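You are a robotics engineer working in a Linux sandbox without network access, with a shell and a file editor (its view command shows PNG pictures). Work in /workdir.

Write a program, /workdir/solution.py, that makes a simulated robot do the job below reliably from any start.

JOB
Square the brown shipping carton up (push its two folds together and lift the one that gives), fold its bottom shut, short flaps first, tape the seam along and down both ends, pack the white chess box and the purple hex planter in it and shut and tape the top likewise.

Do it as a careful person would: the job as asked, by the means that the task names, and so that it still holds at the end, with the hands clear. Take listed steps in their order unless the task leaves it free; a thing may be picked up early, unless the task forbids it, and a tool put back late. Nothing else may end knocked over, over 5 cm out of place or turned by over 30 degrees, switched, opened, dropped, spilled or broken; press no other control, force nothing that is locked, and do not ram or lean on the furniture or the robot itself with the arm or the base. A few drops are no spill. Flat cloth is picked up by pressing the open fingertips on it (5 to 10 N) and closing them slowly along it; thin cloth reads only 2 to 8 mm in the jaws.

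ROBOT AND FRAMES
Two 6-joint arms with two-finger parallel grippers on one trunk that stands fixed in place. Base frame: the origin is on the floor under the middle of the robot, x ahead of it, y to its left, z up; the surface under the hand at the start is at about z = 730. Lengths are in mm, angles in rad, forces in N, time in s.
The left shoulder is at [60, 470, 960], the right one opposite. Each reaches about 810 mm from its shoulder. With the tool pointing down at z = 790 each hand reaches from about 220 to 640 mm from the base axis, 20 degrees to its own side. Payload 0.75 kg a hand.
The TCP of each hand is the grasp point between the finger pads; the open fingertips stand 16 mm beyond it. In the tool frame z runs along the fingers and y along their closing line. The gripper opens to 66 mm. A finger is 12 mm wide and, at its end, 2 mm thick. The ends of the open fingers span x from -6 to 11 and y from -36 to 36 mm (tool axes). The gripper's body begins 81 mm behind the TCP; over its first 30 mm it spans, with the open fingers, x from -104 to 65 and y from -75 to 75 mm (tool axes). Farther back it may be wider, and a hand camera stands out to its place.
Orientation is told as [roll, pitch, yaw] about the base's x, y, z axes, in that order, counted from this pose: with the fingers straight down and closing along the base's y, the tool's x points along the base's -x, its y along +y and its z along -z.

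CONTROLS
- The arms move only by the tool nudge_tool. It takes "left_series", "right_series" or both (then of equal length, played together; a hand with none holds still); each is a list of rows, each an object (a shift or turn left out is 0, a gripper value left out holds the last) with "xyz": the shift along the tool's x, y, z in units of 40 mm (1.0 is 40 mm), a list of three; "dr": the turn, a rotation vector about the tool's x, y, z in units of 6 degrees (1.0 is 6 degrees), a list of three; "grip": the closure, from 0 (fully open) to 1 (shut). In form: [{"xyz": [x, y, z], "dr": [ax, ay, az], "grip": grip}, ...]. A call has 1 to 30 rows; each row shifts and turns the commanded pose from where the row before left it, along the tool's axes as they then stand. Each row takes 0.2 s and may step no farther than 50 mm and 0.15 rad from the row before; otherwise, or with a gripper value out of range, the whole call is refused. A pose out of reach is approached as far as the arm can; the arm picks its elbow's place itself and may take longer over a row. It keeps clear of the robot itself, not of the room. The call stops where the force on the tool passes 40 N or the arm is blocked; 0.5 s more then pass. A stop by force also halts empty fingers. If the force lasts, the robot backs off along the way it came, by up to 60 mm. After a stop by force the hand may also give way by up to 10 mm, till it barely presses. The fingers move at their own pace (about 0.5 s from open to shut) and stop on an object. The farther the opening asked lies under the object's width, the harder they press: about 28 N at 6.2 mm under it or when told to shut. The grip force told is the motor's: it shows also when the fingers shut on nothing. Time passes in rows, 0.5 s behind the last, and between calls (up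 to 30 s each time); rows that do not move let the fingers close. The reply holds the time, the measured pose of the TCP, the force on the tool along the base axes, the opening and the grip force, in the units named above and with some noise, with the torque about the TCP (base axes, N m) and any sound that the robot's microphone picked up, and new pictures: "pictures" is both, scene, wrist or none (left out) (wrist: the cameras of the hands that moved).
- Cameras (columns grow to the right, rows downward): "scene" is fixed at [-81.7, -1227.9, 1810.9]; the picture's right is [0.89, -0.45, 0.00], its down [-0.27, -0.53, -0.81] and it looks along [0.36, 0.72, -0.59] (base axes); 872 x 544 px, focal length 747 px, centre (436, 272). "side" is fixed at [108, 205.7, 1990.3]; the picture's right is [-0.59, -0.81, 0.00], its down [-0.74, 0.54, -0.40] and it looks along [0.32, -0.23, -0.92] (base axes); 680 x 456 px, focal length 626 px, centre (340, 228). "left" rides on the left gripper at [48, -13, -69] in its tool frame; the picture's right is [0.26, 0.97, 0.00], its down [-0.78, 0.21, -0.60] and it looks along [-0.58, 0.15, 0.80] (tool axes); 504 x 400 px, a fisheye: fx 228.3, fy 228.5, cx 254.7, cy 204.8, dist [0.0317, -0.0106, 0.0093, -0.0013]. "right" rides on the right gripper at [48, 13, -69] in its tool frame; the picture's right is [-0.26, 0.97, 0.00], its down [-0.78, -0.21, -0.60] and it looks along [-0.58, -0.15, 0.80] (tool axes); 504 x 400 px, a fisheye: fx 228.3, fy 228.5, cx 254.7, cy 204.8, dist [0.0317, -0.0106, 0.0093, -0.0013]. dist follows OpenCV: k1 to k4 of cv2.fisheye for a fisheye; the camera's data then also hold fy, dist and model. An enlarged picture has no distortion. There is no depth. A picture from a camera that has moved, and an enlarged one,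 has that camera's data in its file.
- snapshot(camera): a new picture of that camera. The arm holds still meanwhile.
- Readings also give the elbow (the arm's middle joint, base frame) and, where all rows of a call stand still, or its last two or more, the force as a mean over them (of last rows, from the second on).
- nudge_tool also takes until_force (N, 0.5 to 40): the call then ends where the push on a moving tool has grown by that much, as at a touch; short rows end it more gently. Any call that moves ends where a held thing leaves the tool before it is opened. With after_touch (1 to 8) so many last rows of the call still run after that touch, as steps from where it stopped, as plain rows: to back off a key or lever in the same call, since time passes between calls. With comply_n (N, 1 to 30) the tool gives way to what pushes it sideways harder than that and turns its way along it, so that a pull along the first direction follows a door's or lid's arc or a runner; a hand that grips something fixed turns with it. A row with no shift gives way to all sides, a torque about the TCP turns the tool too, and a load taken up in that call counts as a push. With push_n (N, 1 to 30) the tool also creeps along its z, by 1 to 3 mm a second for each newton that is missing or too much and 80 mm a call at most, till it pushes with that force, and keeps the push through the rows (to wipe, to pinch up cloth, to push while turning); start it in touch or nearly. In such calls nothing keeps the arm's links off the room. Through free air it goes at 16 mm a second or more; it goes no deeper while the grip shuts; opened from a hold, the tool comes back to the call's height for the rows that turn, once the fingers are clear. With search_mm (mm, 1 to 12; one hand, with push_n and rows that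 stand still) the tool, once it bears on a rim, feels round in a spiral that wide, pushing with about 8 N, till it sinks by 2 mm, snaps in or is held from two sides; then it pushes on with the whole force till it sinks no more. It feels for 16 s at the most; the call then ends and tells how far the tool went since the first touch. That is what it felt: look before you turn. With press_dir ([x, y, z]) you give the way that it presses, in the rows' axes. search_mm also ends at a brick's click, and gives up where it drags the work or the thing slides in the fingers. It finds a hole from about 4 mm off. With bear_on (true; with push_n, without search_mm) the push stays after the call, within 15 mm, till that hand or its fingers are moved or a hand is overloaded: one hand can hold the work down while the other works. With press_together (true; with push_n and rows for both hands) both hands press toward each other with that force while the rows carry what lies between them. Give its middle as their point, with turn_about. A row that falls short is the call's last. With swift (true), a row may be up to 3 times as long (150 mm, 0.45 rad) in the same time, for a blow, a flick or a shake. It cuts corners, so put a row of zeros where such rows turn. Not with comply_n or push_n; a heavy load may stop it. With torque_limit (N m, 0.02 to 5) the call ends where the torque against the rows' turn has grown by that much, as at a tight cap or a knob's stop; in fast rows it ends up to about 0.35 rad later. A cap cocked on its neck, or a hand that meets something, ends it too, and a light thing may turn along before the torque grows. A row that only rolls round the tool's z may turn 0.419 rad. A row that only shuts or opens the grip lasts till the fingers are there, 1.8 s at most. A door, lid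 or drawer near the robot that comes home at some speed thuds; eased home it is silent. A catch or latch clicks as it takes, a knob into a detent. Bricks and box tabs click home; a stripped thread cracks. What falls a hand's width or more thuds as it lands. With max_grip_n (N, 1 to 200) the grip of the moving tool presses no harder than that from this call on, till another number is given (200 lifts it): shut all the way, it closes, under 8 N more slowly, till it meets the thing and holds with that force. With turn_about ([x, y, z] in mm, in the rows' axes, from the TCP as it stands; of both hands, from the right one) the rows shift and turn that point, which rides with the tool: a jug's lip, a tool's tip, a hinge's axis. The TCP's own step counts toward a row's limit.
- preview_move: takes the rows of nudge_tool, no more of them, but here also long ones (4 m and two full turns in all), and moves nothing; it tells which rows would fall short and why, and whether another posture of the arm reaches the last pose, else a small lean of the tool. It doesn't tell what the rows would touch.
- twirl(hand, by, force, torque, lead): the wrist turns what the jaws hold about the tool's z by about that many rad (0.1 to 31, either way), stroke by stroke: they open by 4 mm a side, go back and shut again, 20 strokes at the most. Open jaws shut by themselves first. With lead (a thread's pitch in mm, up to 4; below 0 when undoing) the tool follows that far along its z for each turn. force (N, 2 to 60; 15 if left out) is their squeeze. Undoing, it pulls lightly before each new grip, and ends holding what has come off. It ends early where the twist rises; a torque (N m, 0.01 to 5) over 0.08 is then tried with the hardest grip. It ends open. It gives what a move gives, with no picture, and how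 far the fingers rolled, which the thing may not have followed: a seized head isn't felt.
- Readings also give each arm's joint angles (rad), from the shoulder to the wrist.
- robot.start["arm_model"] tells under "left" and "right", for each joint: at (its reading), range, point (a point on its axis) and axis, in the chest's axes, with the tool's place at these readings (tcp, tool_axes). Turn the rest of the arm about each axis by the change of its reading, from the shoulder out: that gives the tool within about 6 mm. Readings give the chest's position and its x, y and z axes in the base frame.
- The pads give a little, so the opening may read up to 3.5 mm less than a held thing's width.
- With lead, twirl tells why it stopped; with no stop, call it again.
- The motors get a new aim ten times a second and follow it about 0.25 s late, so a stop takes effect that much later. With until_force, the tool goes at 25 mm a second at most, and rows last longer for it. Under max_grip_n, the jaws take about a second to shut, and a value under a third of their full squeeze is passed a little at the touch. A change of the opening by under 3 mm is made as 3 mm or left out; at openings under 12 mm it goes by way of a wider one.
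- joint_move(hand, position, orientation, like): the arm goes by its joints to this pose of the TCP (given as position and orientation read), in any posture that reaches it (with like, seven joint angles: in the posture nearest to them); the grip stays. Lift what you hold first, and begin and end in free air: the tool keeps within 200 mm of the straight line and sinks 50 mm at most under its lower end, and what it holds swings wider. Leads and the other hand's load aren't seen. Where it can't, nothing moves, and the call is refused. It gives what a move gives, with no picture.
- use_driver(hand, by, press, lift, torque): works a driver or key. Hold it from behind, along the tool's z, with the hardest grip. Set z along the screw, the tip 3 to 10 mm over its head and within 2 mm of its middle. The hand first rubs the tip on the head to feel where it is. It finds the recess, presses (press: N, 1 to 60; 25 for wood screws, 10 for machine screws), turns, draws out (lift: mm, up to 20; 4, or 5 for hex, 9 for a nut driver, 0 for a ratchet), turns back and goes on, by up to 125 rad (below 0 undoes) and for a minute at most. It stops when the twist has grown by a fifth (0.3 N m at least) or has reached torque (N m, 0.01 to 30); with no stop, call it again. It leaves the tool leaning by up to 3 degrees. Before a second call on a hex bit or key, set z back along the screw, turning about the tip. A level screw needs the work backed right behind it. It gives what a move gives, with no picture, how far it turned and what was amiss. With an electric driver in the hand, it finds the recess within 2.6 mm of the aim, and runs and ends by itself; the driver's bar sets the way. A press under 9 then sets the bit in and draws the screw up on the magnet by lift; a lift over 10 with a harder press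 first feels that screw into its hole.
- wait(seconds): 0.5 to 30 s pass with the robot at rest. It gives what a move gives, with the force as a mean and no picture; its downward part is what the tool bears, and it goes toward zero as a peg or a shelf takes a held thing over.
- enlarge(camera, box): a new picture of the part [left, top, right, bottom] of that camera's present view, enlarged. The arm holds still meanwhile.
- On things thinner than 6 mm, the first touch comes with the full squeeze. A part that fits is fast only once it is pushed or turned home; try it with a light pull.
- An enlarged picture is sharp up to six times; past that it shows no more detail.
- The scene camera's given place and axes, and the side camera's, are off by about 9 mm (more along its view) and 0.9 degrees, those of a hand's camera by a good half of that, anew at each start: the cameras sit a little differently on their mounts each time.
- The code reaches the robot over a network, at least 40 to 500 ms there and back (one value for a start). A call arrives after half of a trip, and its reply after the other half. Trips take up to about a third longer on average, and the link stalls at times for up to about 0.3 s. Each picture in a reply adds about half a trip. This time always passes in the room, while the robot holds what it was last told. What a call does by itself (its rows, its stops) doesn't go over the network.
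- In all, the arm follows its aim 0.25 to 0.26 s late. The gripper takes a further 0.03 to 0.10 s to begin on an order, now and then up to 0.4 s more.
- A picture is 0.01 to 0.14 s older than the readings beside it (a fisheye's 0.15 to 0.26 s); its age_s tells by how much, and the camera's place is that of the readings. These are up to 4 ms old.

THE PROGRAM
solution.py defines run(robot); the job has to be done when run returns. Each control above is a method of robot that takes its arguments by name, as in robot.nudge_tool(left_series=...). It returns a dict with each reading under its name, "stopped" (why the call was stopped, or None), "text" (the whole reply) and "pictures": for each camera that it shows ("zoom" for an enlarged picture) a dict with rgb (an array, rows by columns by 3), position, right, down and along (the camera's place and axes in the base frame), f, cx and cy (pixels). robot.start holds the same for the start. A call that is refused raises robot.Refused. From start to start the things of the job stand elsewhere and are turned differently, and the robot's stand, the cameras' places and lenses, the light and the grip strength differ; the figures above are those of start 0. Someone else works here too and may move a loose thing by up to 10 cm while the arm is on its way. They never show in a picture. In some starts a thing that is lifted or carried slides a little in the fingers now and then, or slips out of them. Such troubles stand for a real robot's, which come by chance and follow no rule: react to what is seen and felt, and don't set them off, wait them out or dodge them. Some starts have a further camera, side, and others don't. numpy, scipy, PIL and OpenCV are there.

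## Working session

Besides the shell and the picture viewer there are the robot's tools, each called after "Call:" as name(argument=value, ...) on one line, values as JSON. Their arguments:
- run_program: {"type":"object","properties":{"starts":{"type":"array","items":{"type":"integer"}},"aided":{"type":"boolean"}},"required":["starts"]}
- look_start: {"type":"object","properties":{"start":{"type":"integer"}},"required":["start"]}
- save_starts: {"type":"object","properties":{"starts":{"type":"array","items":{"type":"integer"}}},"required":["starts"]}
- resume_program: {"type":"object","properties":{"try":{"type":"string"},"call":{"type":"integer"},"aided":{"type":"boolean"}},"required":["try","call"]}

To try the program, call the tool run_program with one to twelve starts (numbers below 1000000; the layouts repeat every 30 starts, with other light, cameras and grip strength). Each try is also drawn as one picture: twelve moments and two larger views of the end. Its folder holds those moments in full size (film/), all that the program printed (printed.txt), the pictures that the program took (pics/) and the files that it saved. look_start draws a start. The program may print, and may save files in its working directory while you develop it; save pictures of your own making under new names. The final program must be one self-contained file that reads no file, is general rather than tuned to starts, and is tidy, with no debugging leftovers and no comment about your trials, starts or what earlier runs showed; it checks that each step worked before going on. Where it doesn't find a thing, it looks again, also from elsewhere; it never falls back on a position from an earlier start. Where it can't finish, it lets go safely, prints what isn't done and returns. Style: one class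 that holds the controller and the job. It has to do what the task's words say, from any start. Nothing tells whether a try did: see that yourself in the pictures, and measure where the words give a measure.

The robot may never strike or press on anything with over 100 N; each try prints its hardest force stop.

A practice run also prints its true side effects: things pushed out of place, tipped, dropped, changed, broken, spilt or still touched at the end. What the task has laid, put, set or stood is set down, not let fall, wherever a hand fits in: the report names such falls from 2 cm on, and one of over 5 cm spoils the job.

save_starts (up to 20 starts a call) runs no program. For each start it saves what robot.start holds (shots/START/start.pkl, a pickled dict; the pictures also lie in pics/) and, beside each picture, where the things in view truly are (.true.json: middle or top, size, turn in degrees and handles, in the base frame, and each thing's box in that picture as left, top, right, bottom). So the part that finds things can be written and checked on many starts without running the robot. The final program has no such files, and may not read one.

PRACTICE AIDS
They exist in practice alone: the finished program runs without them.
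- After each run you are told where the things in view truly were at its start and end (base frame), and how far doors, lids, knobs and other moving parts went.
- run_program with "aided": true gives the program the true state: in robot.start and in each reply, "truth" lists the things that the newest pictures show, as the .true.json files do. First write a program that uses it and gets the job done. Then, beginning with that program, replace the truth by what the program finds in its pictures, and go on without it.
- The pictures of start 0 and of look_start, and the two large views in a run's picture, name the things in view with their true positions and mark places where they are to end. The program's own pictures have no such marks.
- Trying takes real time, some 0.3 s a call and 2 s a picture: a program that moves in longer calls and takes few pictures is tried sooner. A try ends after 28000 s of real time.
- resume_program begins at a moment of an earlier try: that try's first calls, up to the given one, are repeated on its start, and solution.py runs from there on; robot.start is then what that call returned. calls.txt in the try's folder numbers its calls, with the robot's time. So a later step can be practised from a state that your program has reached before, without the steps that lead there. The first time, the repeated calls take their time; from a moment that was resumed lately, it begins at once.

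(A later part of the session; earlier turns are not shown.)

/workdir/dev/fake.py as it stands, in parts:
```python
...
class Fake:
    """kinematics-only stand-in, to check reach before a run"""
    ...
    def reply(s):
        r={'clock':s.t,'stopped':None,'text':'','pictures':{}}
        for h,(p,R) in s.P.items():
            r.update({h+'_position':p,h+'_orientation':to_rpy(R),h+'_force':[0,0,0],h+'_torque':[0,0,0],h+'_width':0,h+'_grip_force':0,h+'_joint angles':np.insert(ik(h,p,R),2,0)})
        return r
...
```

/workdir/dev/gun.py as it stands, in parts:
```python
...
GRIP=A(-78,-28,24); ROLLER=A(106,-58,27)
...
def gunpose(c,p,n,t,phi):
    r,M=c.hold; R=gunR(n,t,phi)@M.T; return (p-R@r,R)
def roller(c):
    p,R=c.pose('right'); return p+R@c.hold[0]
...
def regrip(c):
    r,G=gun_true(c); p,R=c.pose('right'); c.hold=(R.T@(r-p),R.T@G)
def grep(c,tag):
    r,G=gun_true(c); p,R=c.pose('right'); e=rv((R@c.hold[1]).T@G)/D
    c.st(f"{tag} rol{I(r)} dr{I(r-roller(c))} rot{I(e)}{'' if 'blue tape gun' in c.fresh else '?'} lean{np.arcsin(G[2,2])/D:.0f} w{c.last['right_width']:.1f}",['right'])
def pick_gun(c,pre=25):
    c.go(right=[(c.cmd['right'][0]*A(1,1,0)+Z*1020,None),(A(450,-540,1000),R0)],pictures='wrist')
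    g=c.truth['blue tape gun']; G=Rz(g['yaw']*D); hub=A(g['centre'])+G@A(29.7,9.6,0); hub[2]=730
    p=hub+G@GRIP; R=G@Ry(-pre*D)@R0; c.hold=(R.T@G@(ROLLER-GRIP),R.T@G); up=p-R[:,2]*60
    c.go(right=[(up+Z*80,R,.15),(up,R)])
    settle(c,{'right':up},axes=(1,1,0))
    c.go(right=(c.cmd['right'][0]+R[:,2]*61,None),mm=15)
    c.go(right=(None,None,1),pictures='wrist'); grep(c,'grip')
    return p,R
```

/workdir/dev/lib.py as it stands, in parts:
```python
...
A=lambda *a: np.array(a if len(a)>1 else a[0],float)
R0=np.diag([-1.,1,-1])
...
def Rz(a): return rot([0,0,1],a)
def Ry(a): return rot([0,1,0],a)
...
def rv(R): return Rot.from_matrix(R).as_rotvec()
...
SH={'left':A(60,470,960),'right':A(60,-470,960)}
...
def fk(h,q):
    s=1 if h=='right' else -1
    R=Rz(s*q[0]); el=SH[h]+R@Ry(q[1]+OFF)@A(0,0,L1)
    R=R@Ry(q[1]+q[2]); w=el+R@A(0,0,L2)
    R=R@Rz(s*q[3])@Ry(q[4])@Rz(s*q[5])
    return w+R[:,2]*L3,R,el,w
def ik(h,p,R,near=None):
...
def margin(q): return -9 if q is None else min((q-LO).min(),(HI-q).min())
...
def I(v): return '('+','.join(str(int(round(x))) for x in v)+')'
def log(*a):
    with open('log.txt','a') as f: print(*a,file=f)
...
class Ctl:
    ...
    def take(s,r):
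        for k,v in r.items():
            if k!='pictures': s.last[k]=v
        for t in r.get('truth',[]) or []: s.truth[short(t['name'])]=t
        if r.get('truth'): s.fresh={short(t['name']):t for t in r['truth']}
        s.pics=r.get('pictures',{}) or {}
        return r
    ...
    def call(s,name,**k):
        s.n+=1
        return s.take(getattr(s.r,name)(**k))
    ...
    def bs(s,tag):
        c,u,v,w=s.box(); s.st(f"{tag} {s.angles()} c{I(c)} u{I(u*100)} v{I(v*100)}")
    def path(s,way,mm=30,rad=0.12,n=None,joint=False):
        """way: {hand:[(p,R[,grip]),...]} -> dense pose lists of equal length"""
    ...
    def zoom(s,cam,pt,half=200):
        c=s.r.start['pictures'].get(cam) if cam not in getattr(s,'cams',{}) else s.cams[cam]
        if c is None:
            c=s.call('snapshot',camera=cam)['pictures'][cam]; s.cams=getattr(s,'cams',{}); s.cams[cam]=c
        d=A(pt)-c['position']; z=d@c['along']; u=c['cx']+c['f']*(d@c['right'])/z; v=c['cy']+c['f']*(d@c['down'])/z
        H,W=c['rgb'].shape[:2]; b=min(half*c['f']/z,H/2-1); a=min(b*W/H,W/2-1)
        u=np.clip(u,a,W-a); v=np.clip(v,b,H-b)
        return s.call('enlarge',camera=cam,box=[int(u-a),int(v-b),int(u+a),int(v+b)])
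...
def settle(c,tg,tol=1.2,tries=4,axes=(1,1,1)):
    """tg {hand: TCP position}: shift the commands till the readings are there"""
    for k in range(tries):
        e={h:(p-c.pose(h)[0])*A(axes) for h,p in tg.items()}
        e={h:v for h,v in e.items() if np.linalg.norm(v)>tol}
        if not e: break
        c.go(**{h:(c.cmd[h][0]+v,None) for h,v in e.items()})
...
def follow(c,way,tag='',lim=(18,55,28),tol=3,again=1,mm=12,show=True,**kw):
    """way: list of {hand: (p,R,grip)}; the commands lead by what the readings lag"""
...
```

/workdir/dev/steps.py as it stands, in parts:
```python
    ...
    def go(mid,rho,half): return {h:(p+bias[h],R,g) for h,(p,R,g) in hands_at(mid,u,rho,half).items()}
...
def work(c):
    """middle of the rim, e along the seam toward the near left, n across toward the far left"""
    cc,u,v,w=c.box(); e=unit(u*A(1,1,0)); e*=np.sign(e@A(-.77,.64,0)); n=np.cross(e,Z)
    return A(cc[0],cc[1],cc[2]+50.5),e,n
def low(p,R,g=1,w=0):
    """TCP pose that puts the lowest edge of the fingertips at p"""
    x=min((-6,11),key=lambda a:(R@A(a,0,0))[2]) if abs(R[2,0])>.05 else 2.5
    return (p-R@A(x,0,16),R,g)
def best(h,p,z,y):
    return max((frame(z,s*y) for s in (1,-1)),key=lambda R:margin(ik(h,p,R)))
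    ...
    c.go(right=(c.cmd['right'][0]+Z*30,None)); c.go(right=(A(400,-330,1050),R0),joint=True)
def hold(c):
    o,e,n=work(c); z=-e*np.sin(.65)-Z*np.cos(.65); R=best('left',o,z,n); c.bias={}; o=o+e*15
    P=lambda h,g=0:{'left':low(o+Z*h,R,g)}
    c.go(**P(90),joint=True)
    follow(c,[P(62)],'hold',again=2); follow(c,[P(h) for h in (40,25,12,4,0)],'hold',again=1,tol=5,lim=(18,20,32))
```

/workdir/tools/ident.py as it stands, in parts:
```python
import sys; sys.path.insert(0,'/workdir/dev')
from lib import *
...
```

View /workdir/view/a.png

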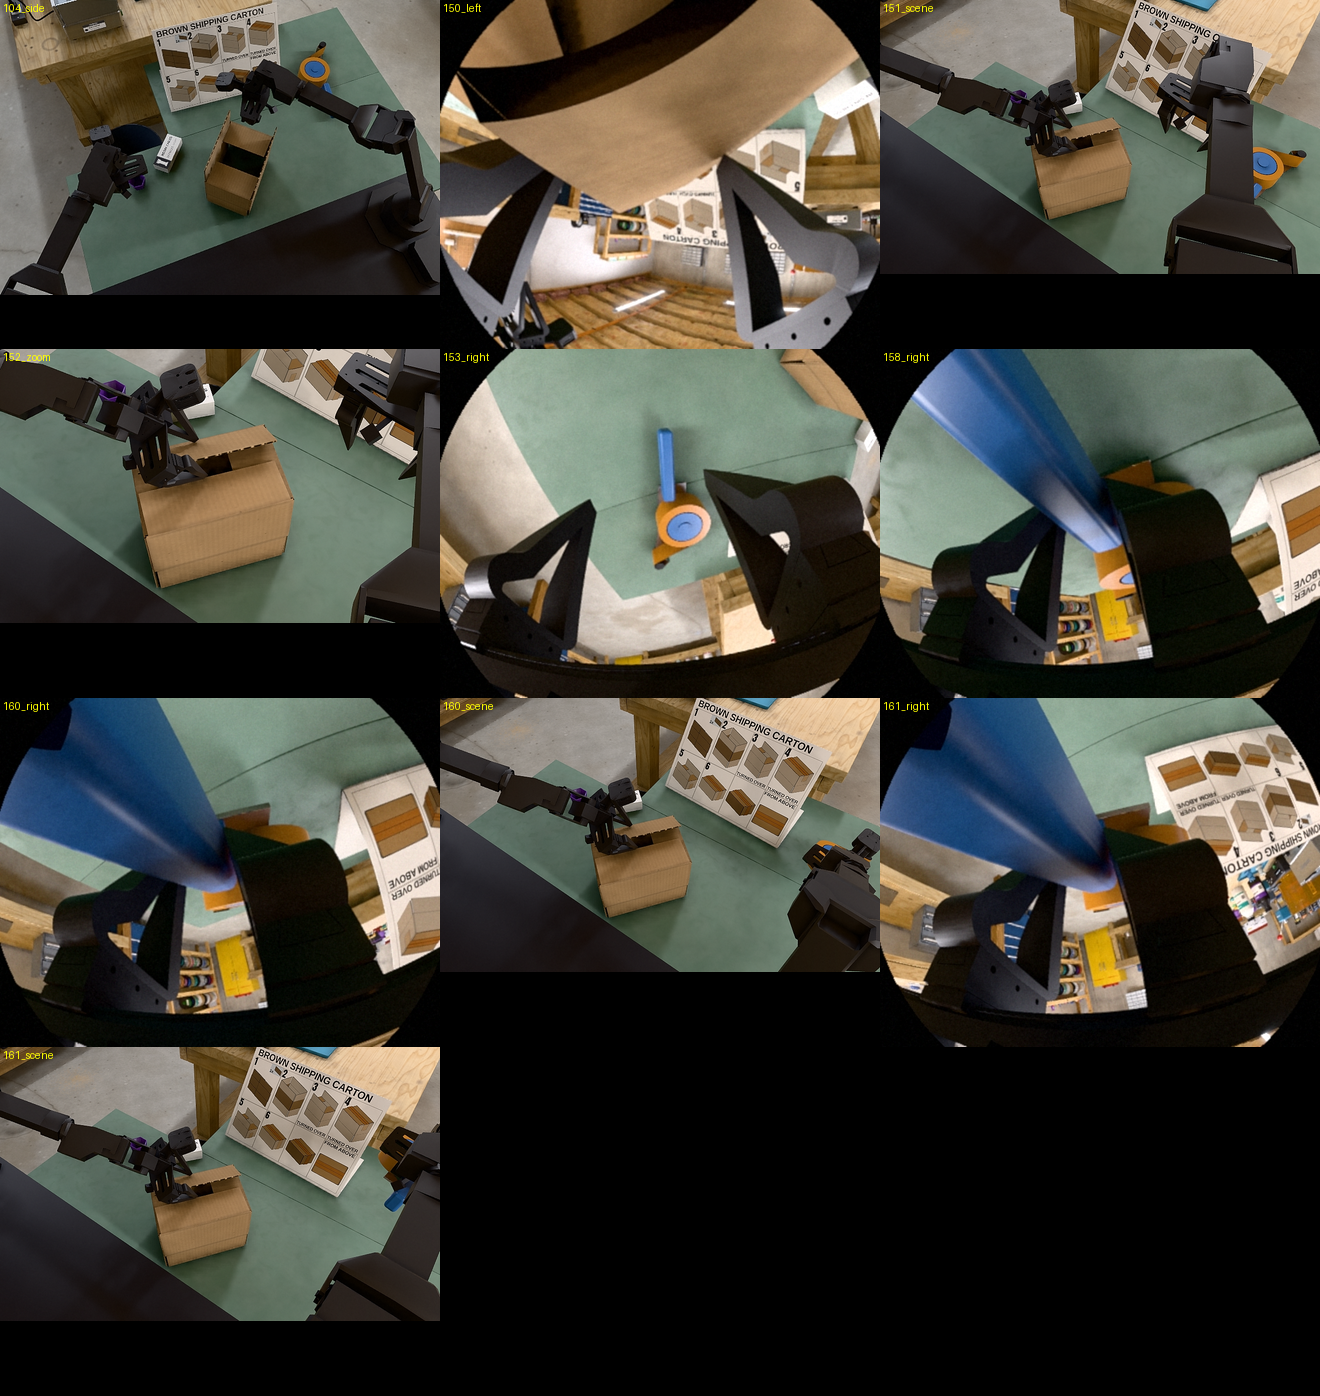

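```bash
cd /workdir
cat > dev/clear.py <<'E'
from lib import *
HAND=[((2,0,0),18),((0,22,-40),24),((0,-22,-40),24),((0,58,-92),24),((0,-58,-92),24),((0,0,-95),28),((54,0,-85),18),((-82,0,-105),34),((0,0,-145),38),((0,0,-200),42)]
GUN=[((106,-58,14),17),((106,-58,40),17),((0,0,27),58),((82,-30,27),26),((55,-50,10),25),((-80,-28,29),18),((-125,-28,29),18),((-172,-28,29),18)]
def spheres(h,p,R,hold=None,ROLLER=A(106,-58,27)):
    S=[(p+R@A(a),r,'hand%d'%i) for i,(a,r) in enumerate(HAND)]
    q=ik(h,p,R)
    if q is not None:
        _,_,el,w=fk(h,q); S+=[(w+(el-w)*f,45,'fore') for f in (.2,.4,.6,.8,1)]+[(el+(SH[h]-el)*f,50,'upper') for f in (.25,.5,.75)]
    if hold: S+=[(p+R@(hold[0]+hold[1]@(A(a)-ROLLER)),r,'gun%d'%i) for i,(a,r) in enumerate(GUN)]
    return S
def boxd(p,cen,half,M=np.eye(3)):
    d=np.abs(M.T@(p-cen))-half; return np.linalg.norm(np.maximum(d,0))+min(d.max(),0)
ROOM={'table':(A(400,0,630),A(600,900,100)),'platform':(A(-100,0,700),A(290,900,135)),'leaflet':(A(770,-210,860),A(155,230,137))}
def clearance(S,boxes={},other=[]):
    out={}
    for k,b in {**ROOM,**boxes}.items(): out[k]=min((round(boxd(p,*b)-r),n) for p,r,n in S)
    if other: out['arm']=min((round(np.linalg.norm(p-p2)-r-r2),n+'/'+n2) for p,r,n in S for p2,r2,n2 in other)
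    return out
def path_clear(h,poses,hold=None,boxes={},other=[]):
    L=[clearance(spheres(h,t[0],t[1],hold),boxes,other) for t in poses]
    return {k:min(l[k] for l in L) for k in L[0]}
E
python3 - <<'E'
s=open('dev/steps.py').read()
a=s.index('def hold(')
s=s[:a]+'''def hold(c):
    o,e,n=work(c); z=-e*np.sin(.65)-Z*np.cos(.65); R=best('left',o,z,n); c.bias={}; o=o+e*15
    P=lambda h,g=0:{'left':low(o+Z*h,R,g)}
    c.go(**P(90),joint=True)
    follow(c,[P(62)],'hold',again=2,tol=2); follow(c,[P(*w) for w in ((44,0),(34,.21),(22,.42),(12,.48),(3,.5),(0,.5))],'hold',again=0,lim=(18,15,34))
'''
open('dev/steps.py','w').write(s)
E
cat >> dev/gun.py <<'E'
from clear import *
def to_start(c,o,e):
    """bring the gun from above its home to beside the far end wall"""
    n=np.cross(e,Z); p,R=gunpose(c,o-e*(109+11.5+45)+Z*50,e,Z,-70)
    way={'right':[(p,R)]}; P=c.path(way,joint=True)['right']
    log('transit',path_clear('right',P,c.hold,{'carton':(o-Z*60,A(109,74,64),np.column_stack([e,-n,Z]))},spheres('left',*c.cmd['left'])),ik('right',p,R))
    c.go(**way,joint=True,pictures='both')
E
cat > /tmp/t.py <<'E'
import sys; sys.path.insert(0,'/workdir/dev')
from steps import *; from gun import *; from fake import Fake
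c=Ctl(Fake({'left':((350,250,1050),R0),'right':((400,-330,1050),R0)}))
c.theta=lambda:85; c.bs=lambda t:0; c.zoom=lambda *a:0
c.box=lambda:(A(360,-92,851),A(-.75,.66,0),-Z,Z); hold(c)
G=Rz(-11*D); R=G@Ry(-25*D)@R0; G=G@Ry(17*D); c.hold=(R.T@G@(ROLLER-GRIP),R.T@G); c.cmd['right']=c.r.P['right']=(A(480,-480,1100),R); c.take(c.r.reply())
o,e,n=work(c); to_start(c,o,e); print(open('log.txt').read())
box={'carton':(o-Z*60,A(109,74,64),np.column_stack([e,-n,Z]))}
for p,nn,t,phi in ((o-e*120.5-Z*55,e,Z,-70),(o-e*120.5+Z*4,e,Z,-70),(o-e*109+Z*15.5,-Z,e,20),(o-e*50+Z*15.5,-Z,e,0),(o+e*30+Z*15.5,-Z,e,-30),(o+e*109+Z*15.5,-Z,e,-55),(o+e*120.5-Z*50,-e,-Z,35),(o+e*120.5-Z*50,-e,-Z,60)):
    P=gunpose(c,p,nn,t,phi); print(I(P[0]),ik('right',*P),clearance(spheres('right',*P,c.hold),box,spheres('left',*c.cmd['left'])))
E
python3 /tmp/t.py; rm -f log.txt
```

```text
transit {'table': (169, 'gun0'), 'platform': (143, 'upper'), 'leaflet': (-14, 'gun3'), 'carton': (56, 'gun0'), 'arm': (151, 'gun0/hand0')} [0.16 0.26 1.29 0.8  1.14 2.43]

(521,-230,1009) [0.24 0.23 1.69 0.96 0.84 2.16] {'table': (100, 'gun0'), 'platform': (145, 'upper'), 'leaflet': (38, 'gun2'), 'carton': (-6, 'gun0'), 'arm': (122, 'gun0/hand0')}
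(521,-230,1068) [0.24 0.18 1.56 0.85 0.95 2.34] {'table': (158, 'gun1'), 'platform': (146, 'upper'), 'leaflet': (38, 'gun2'), 'carton': (-6, 'gun0'), 'arm': (104, 'gun0/hand0')}
(512,-222,1080) [0.27 0.15 1.56 0.83 0.96 2.39] {'table': (170, 'gun0'), 'platform': (147, 'upper'), 'leaflet': (47, 'gun2'), 'carton': (-6, 'gun1'), 'arm': (92, 'gun0/hand0')}
(422,-143,1101) [ 0.69 -0.06  1.72  0.2   0.66  2.87] {'table': (170, 'gun0'), 'platform': (151, 'upper'), 'leaflet': (118, 'gun2'), 'carton': (-6, 'gun0'), 'arm': (34, 'gun0/hand0')}
(290,-26,1091) [ 1.36  0.1   1.63 -0.92  0.97 -2.5 ] {'table': (170, 'gun0'), 'platform': (144, 'gun1'), 'leaflet': (225, 'gun2'), 'carton': (-6, 'gun0'), 'arm': (-67, 'gun2/hand7')}
(180,70,1047) [ 1.69  0.56  1.2  -1.2   1.41 -2.52] {'table': (170, 'gun0'), 'platform': (97, 'gun1'), 'leaflet': (311, 'gun0'), 'carton': (-5, 'gun0'), 'arm': (-41, 'gun3/hand6')}
(171,78,982) [ 1.71  0.66  1.26 -1.22  1.37 -2.37] {'table': (104, 'gun0'), 'platform': (56, 'gun1'), 'leaflet': (320, 'gun0'), 'carton': (-11, 'gun3'), 'arm': (-12, 'gun2/hand6')}
(222,33,1026) [ 1.54  0.31  1.55 -1.02  1.04 -2.25] {'table': (104, 'gun0'), 'platform': (56, 'gun1'), 'leaflet': (290, 'gun2'), 'carton': (-27, 'gun3'), 'arm': (-55, 'gun2/hand6')}
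```

```bash
cd /workdir
python3 - <<'E'
s=open('dev/gun.py').read()
s=s.replace("def pick_gun(c,pre=25):","def pick_gun(c,pre=30):").replace("R=G@Ry(-pre*D)@R0; c.hold","R=next(R for R in (Rz(a*D)@G@Ry(-pre*D)@R0@Rz(np.pi) for a in (0,-3,3,-6,6,-9,9,-12,12)) if min(margin(ik('right',p+Z*k,R)) for k in (0,60,120))>.04 and np.ptp([ik('right',p+Z*k,R)[5] for k in (0,60,120)])<1); c.hold")
s=s.replace("c.go(right=[(up+Z*80,R,.15),(up,R)])","c.go(right=(up+Z*90,R,.15),joint=True); c.go(right=(up,R))")
open('dev/gun.py','w').write(s)
E
cat > /tmp/t2.py <<'E'
import sys,glob; sys.path.insert(0,'/workdir/dev')
from gun import *
for k in range(30):
    g=None
    for f in glob.glob(f'/workdir/shots/{k}/pics/*.true.json'):
        d=json.load(open(f)); d=d if isinstance(d,list) else d.get('things',d)
        for t in d:
            if 'gun' in t['name']: g=t
    if g is None: print(k,None); continue
    G=Rz(g['yaw']*D); hub=A(g['centre'])+G@A(29.7,9.6,0); hub[2]=730; p=hub+G@GRIP; R=G@Ry(-30*D)@R0@Rz(np.pi)
    print(k,I(p),g['yaw'],ik('right',p,R),ik('right',p+Z*150,R)[5].round(2))
E
python3 /tmp/t2.py
```

```text
0 None
1 None
2 None
3 None
4 (531,-576,754) -1.0 [-0.27  0.59  1.95  0.97  0.15  1.95] 2.69
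5 None
6 None
7 None
8 None
9 (585,-551,754) -17.0 [-0.12  0.69  1.74 -0.42  0.22 -2.58] -2.85
10 None
11 (519,-664,754) -22.0 [-0.4   0.62  1.9   0.09  0.1   3.03] 3.11
12 None
13 (524,-609,754) -3.0 [-0.35  0.6   1.94  0.99  0.18  1.89] 2.62
14 None
15 None
16 None
17 None
18 None
19 (562,-515,754) 0.0 [-0.11  0.63  1.87  0.44  0.13  2.61] 2.95
20 None
21 (545,-592,754) -23.0 [-0.21  0.62  1.88 -0.68  0.15 -2.3 ] -2.81
22 None
23 None
24 None
25 None
26 None
27 None
28 (565,-539,754) -16.0 [-0.1   0.64  1.84 -0.56  0.17 -2.44] -2.84
29 None
```

```bash
cd /workdir; python3 - <<'E'
s=open('dev/gun.py').read()
a=s.index('def pick_gun('); b=s.index('from clear')
s=s[:a]+'''def pick_gun(c,pre=22):
    c.go(right=(c.cmd['right'][0]*A(1,1,0)+Z*1020,None)); c.go(right=(A(450,-540,1000),R0),joint=True,pictures='wrist')
    g=c.truth['blue tape gun']; G=Rz(g['yaw']*D); hub=A(g['centre'])+G@A(29.7,9.6,0); hub[2]=730
    p=hub+G@GRIP
    def fits(R):
        Q=A([ik('right',p-R[:,2]*k,R) for k in (0,30,60)]); return min(map(margin,Q))>.08 and np.ptp(Q[:,5])<1
    R=next(R for R in (Rz(a*D)@G@Ry(-pre*D)@R0@Rz(np.pi) for a in (0,-2,2,-4,4,-6,6,-9,9)) if fits(R))
    c.hold=(R.T@G@(ROLLER-GRIP),R.T@G); up=p-R[:,2]*60; q=ik('right',up,R); log('pick q',q,ik('right',p,R))
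    c.go(right=(*fk('right',A(q[0],q[1]-.22,q[2]-.05,0,.75,np.sign(q[5])*2.9))[:2],.15),joint=True); c.go(right=(up,R),joint=True)
    settle(c,{'right':up},axes=(1,1,0))
    c.go(right=(c.cmd['right'][0]+R[:,2]*61,None),mm=15)
    c.go(right=(None,None,1),pictures='wrist'); grep(c,'grip')
    sg=np.sign(q[5])
    c.go(right=fk('right',A(q[0],q[1]-.15,q[2]-.05,q[3]*.5,q[4]+.1,sg*min(abs(q[5]),2.85)))[:2],joint=True,mm=12,pictures='wrist'); grep(c,'lifted')
    c.go(right=fk('right',A(-.1,-.05,1.6,0,1.0,sg*2.8))[:2],joint=True,pictures='both'); grep(c,'high'); regrip(c); log('hold',c.hold[0],rv(c.hold[1]))
    return p,R
'''+s[b:]
s=s[:s.index('def to_start(')]+'''def to_start(c,o,e):
    """bring the gun from above its home to beside the far end wall"""
    n=np.cross(e,Z); p,R=gunpose(c,o-e*(109+11.5+35)+Z*50,e,Z,-70); q=ik('right',p,R)
    way={'right':[fk('right',A(-.05,-.15,1.6,q[3]*.5,1.2,q[5]))[:2],(p,R)]}; P=c.path(way,joint=True)['right']
    log('transit',path_clear('right',P,c.hold,{'carton':(o-Z*60,A(109,74,64),np.column_stack([e,-n,Z]))},spheres('left',*c.cmd['left'])),q)
    c.go(**way,joint=True,pictures='both')
'''
open('dev/gun.py','w').write(s)
E
cat > /tmp/t.py <<'E'
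import sys; sys.path.insert(0,'/workdir/dev')
from steps import *; from gun import *; from fake import Fake; import gun
c=Ctl(Fake({'left':((350,250,1050),R0),'right':((400,-330,1050),R0)}))
c.theta=lambda:85; c.bs=lambda t:0; c.zoom=lambda *a:0; gun.grep=lambda c,t:print(t,I(c.cmd['right'][0]),c.q('right'),I(roller(c))); gun.regrip=lambda c:0
c.box=lambda:(A(360,-92,851),A(-.75,.66,0),-Z,Z); hold(c)
c.truth['blue tape gun']={'centre':(618,-498,759),'yaw':-11}; pick_gun(c)
G=np.eye(3); R=Ry(-38*D)@R0@Rz(np.pi); c.hold=(R.T@G@(ROLLER-GRIP),R.T@G)
o,e,n=work(c); to_start(c,o,e); print(open('log.txt').read())
box={'carton':(o-Z*60,A(109,74,64),np.column_stack([e,-n,Z]))}
for p,nn,t,phi in ((o-e*120.5-Z*55,e,Z,-70),(o-e*120.5+Z*4,e,Z,-70),(o-e*109+Z*15.5,-Z,e,20),(o-e*50+Z*15.5,-Z,e,0),(o+e*30+Z*15.5,-Z,e,-30),(o+e*109+Z*15.5,-Z,e,-55),(o+e*120.5-Z*50,-e,-Z,35),(o+e*120.5-Z*50,-e,-Z,60)):
    P=gunpose(c,p,nn,t,phi); print(I(P[0]),ik('right',*P),clearance(spheres('right',*P,c.hold),box,spheres('left',*c.cmd['left'])))
E
python3 /tmp/t.py; rm -f log.txt
```

```text
grip (567,-507,753) [-0.05  0.66  1.74 -0.15  0.36 -2.87] (742,-571,756)
lifted (561,-499,891) [-0.04  0.33  1.79 -0.06  0.55 -2.85] (729,-578,908)
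high (514,-516,1103) [-0.1  -0.05  1.6  -0.    1.   -2.8 ] (668,-617,1133)
pick q [-0.04  0.48  1.84 -0.13  0.45 -2.89] [-0.05  0.66  1.74 -0.15  0.37 -2.87]
hold [171.73  30.    66.15] [-3.08 -0.   -0.6 ]
transit {'table': (204, 'gun0'), 'platform': (145, 'upper'), 'leaflet': (20, 'gun2'), 'carton': (48, 'gun0'), 'arm': (141, 'gun0/hand0')} [ 0.17  0.21  1.4   0.87  1.04 -0.77]

(521,-230,1009) [ 0.24  0.22  1.75  1.08  0.79 -1.1 ] {'table': (100, 'gun0'), 'platform': (145, 'upper'), 'leaflet': (38, 'gun2'), 'carton': (-5, 'gun0'), 'arm': (122, 'gun0/hand0')}
(521,-230,1068) [ 0.24  0.16  1.62  0.94  0.88 -0.89] {'table': (158, 'gun0'), 'platform': (147, 'upper'), 'leaflet': (38, 'gun2'), 'carton': (-5, 'gun0'), 'arm': (104, 'gun0/hand0')}
(512,-222,1080) [ 0.26  0.13  1.62  0.91  0.88 -0.84] {'table': (170, 'gun0'), 'platform': (147, 'upper'), 'leaflet': (47, 'gun2'), 'carton': (-6, 'gun0'), 'arm': (92, 'gun0/hand0')}
(422,-143,1101) [ 0.68 -0.08  1.79  0.25  0.55 -0.32] {'table': (170, 'gun0'), 'platform': (151, 'upper'), 'leaflet': (118, 'gun2'), 'carton': (-6, 'gun0'), 'arm': (34, 'gun0/hand0')}
(290,-26,1091) [ 1.36  0.07  1.7  -1.    0.89  0.72] {'table': (170, 'gun0'), 'platform': (144, 'gun1'), 'leaflet': (225, 'gun2'), 'carton': (-5, 'gun0'), 'arm': (-67, 'gun2/hand7')}
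(180,70,1047) [ 1.69  0.52  1.29 -1.25  1.34  0.68] {'table': (170, 'gun0'), 'platform': (97, 'gun1'), 'leaflet': (311, 'gun0'), 'carton': (-6, 'gun0'), 'arm': (-41, 'gun3/hand6')}
(171,78,982) [ 1.71  0.63  1.34 -1.28  1.31  0.84] {'table': (104, 'gun0'), 'platform': (56, 'gun1'), 'leaflet': (320, 'gun0'), 'carton': (-11, 'gun3'), 'arm': (-12, 'gun2/hand6')}
(222,33,1026) [ 1.54  0.29  1.62 -1.11  0.98  0.98] {'table': (105, 'gun0'), 'platform': (56, 'gun1'), 'leaflet': (290, 'gun2'), 'carton': (-27, 'gun3'), 'arm': (-55, 'gun2/hand6')}
```

```bash
cd /workdir; cat > solution.py <<'E'
import sys; sys.path.insert(0,'/workdir/dev')
from steps import *
from gun import *
def run(robot):
    c=Ctl(robot); c.call('snapshot',camera='side'); c.go(right=(c.cmd['right'][0]+Z*30,None)); c.go(right=(A(400,-330,1050),R0),joint=True); hold(c)
    pick_gun(c); o,e,n=work(c)
    to_start(c,o,e); c.call('snapshot',camera='left'); grep(c,'start'); c.bs('held'); c.zoom('scene',o-e*100+Z*50,250); c.zoom('side',o-e*100+Z*50,250)
E
```

```text
(no output)
```

Call:
resume_program(try="034_start2", call=104, aided=true)

```text
start 2: the program ran to its end; ended at 220 s after 28 calls; force stops 0; side effects: order carton front bottom is still touched; order gun is still touched; picture: runs/035_start2/film.png
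truly, at the start (base frame, mm): brown shipping carton middle [385.0, -88.0, 732.0], turned -100.0 degrees; white chess box middle [536.0, 98.0, 749.0], turned -46.0 degrees; brown shipping carton inside top [341.0, -80.0, 803.0], turned -100.0 degrees; purple hex planter middle [477.0, 228.0, 751.0], turned -63.0 degrees; brown shipping carton back wall middle [361.0, -225.0, 741.0], turned to 178.0 degrees (shut 90.0, open 0.0); brown shipping carton back bottom flap middle [276.0, -211.0, 741.0], turned to 0.0 degrees (shut 90.0, open 0.0); brown shipping carton back top flap middle [447.0, -240.0, 741.0], turned to 0.0 degrees (shut 90.0, open 0.0); brown shipping carton right bottom flap middle [274.0, -246.0, 734.0], turned to -0.0 degrees (shut 90.0, open 0.0); brown shipping carton left wall middle [391.0, -53.0, 738.0], turned to 2.0 degrees (shut 90.0, open 0.0); brown shipping carton front bottom flap middle [300.0, -73.0, 732.0], turned to 0.0 degrees (shut 90.0, open 0.0); brown shipping carton front top flap middle [470.0, -102.0, 732.0], turned to 0.0 degrees (shut 90.0, open 0.0); brown shipping carton left bottom flap middle [310.0, -39.0, 738.0], turned to 0.0 degrees (shut 90.0, open 0.0); brown shipping carton left top flap middle [472.0, -67.0, 738.0], turned to 0.0 degrees (shut 90.0, open 0.0); carton leaflet middle [779.0, -173.0, 863.0], turned -94.0 degrees
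truly, at the end (base frame, mm): brown shipping carton middle [395.0, -59.0, 851.0], turned 140.0 degrees; white chess box middle [541.0, 104.0, 749.0], turned -41.0 degrees; brown shipping carton inside top [349.0, -114.0, 896.0], turned 140.0 degrees; purple hex planter middle [477.0, 228.0, 751.0], turned -63.0 degrees; brown shipping carton front bottom flap middle [374.0, -84.0, 916.0], turned to 66.2 degrees (shut 90.0, open 0.0); brown shipping carton right bottom flap middle [290.0, -68.0, 899.0], turned to 88.4 degrees (shut 90.0, open 0.0); brown shipping carton back bottom flap middle [313.0, -147.0, 929.0], turned to 41.5 degrees (shut 90.0, open 0.0); blue tape gun middle [546.0, -270.0, 1072.0], turned 127.0 degrees; brown shipping carton left bottom flap middle [402.0, -157.0, 898.0], turned to 90.6 degrees (shut 90.0, open 0.0); brown shipping carton right wall middle [264.0, -44.0, 851.0], turned to 87.2 degrees (shut 90.0, open 0.0); brown shipping carton back wall middle [297.0, -165.0, 851.0], turned to 92.8 degrees (shut 90.0, open 0.0); brown shipping carton left wall middle [428.0, -181.0, 851.0], turned to 87.2 degrees (shut 90.0, open 0.0); brown shipping carton front top flap middle [396.0, -58.0, 765.0], turned to -3.0 degrees (shut 90.0, open 0.0); brown shipping carton right top flap middle [264.0, -44.0, 769.0], turned to 0.0 degrees (shut 90.0, open 0.0); brown shipping carton back top flap middle [299.0, -164.0, 765.0], turned to 3.6 degrees (shut 90.0, open 0.0); brown shipping carton left top flap middle [427.0, -180.0, 769.0], turned to 1.2 degrees (shut 90.0, open 0.0)
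truly, parts that move: brown shipping carton back wall turns from 90 (shut) to 0 (open) degrees: 178 at the start, 90.8 to 178 on the way, 92.8 at the end; brown shipping carton back bottom flap turns from 90 (shut) to 0 (open) degrees: 0 at the start, -1.4 to 84.2 on the way, 41.5 at the end; brown shipping carton back top flap turns from 90 (shut) to 0 (open) degrees: 0 at the start, -3 to 8.2 on the way, 3.6 at the end; brown shipping carton right bottom flap turns from 90 (shut) to 0 (open) degrees: -0 at the start, -0 to 89.5 on the way, 88.4 at the end; brown shipping carton left wall turns from 90 (shut) to 0 (open) degrees: 2 at the start, 2 to 89.2 on the way, 87.2 at the end; brown shipping carton front bottom flap turns from 90 (shut) to 0 (open) degrees: 0 at the start, 0 to 84.9 on the way, 66.2 at the end; brown shipping carton front top flap turns from 90 (shut) to 0 (open) degrees: 0 at the start, -3 to 5.5 on the way, -3 at the end; brown shipping carton left bottom flap turns from 90 (shut) to 0 (open) degrees: 0 at the start, 0 to 93.9 on the way, 90.6 at the end
```

```bash
cd /workdir; tools/lg | sed '/hold/s/|r p[^|]*//; s/v(0,0,-100)//'; tools/mont.py L '' -c 4 -w 400 -r 135 999
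```

```text
/workdir/runs/035_start2
[110 180.8] hold0 err2 w65/0 w89 B[91 87 42 42] T[1 0 -1 2] c(360,-92,851) u(-75,66,0)  |l p(349,-80,982) e(2,1,4) F(2,-2,3) 
[111 182.1] hold0 err7 w65/0 w89 B[91 88 42 54] T[1 0 -1 2] c(356,-98,854) u(-75,66,0) v(3,3,-100) |l p(350,-82,972) e(4,0,11) F(1,-1,6) 
[112 183.2] hold1 err4 w52/0 w89 B[91 88 42 66] T[1 0 -1 4] c(356,-100,853) u(-75,66,0) v(2,2,-100) |l p(351,-81,958) e(7,1,12) F(1,-2,7) 
[113 184.4] hold2 err2 w38/0 w88 B[91 88 55 42] T[1 0 -1 2] c(348,-108,851) u(-77,64,0)  |l p(350,-81,943) e(8,1,12) F(2,-1,6) 
[114 185.9] hold3 err5 w36/4 w87 B[91 88 63 42] T[1 0 -1 2] c(347,-110,851) u(-77,64,0)  |l p(350,-83,937) e(10,-1,16) F(2,-3,12) 
[115 187.6] hold4 err13 w36/7 w87 B[91 88 64 42] T[1 0 -2 3] c(347,-111,851) u(-77,64,0)  |l p(349,-84,937) e(11,-3,28) F(0,-1,17) 
[116 188.9] hold5 err15 w37/10 w87 B[91 88 66 42] T[1 0 -3 4] c(346,-112,851) u(-77,64,0)  |l p(348,-85,936) e(10,-6,41) F(-1,-2,22) a4 
pick q [-0.04  0.48  1.84 -0.13  0.45 -2.89] [-0.05  0.66  1.74 -0.15  0.37 -2.87]
[124 205.4] grip rol(749,-576,757) dr(10,-9,8) rot(-1,-1,1) lean90 w22.9 |r p(563,-506,748) e(1,15,-5) F(-7,-1,4)
[125 208.8] lifted rol(729,-579,819) dr(0,-10,-58) rot(4,11,-3) lean78 w21.7 |r p(559,-492,869) e(-2,7,-23) F(13,-1,-9)
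[126 211.4] high rol(676,-586,988) dr(2,23,-106) rot(4,28,0) lean64 w21.7 |r p(517,-511,1076) e(3,4,-27) F(1,0,-9) a4
hold [113.44  27.9  157.78] [-2.78 -0.02 -1.29]
transit {'table': (188, 'gun0'), 'platform': (143, 'upper'), 'leaflet': (29, 'gun2'), 'carton': (48, 'gun0'), 'arm': (146, 'gun0/hand7')} [ 0.11  0.29  1.18  0.76  1.41 -0.73]
[127 217.6] start rol(474,-196,964) dr(12,20,23) rot(-4,7,-4) lean-7 w21.7 |r p(533,-286,1111) e(1,-2,-11) F(-14,-2,-10)
[127 217.6] held w87 B[91 88 66 42] T[1 0 -3 4] c(346,-112,851) u(-77,64,0)  |l p(348,-86,936) e(10,-7,41) F(-2,3,20) a4 |r p(533,-286,1111) e(1,-2,-11) F(-14,-2,-10)
/workdir/runs/035_start2 13 (1600, 1268)
```

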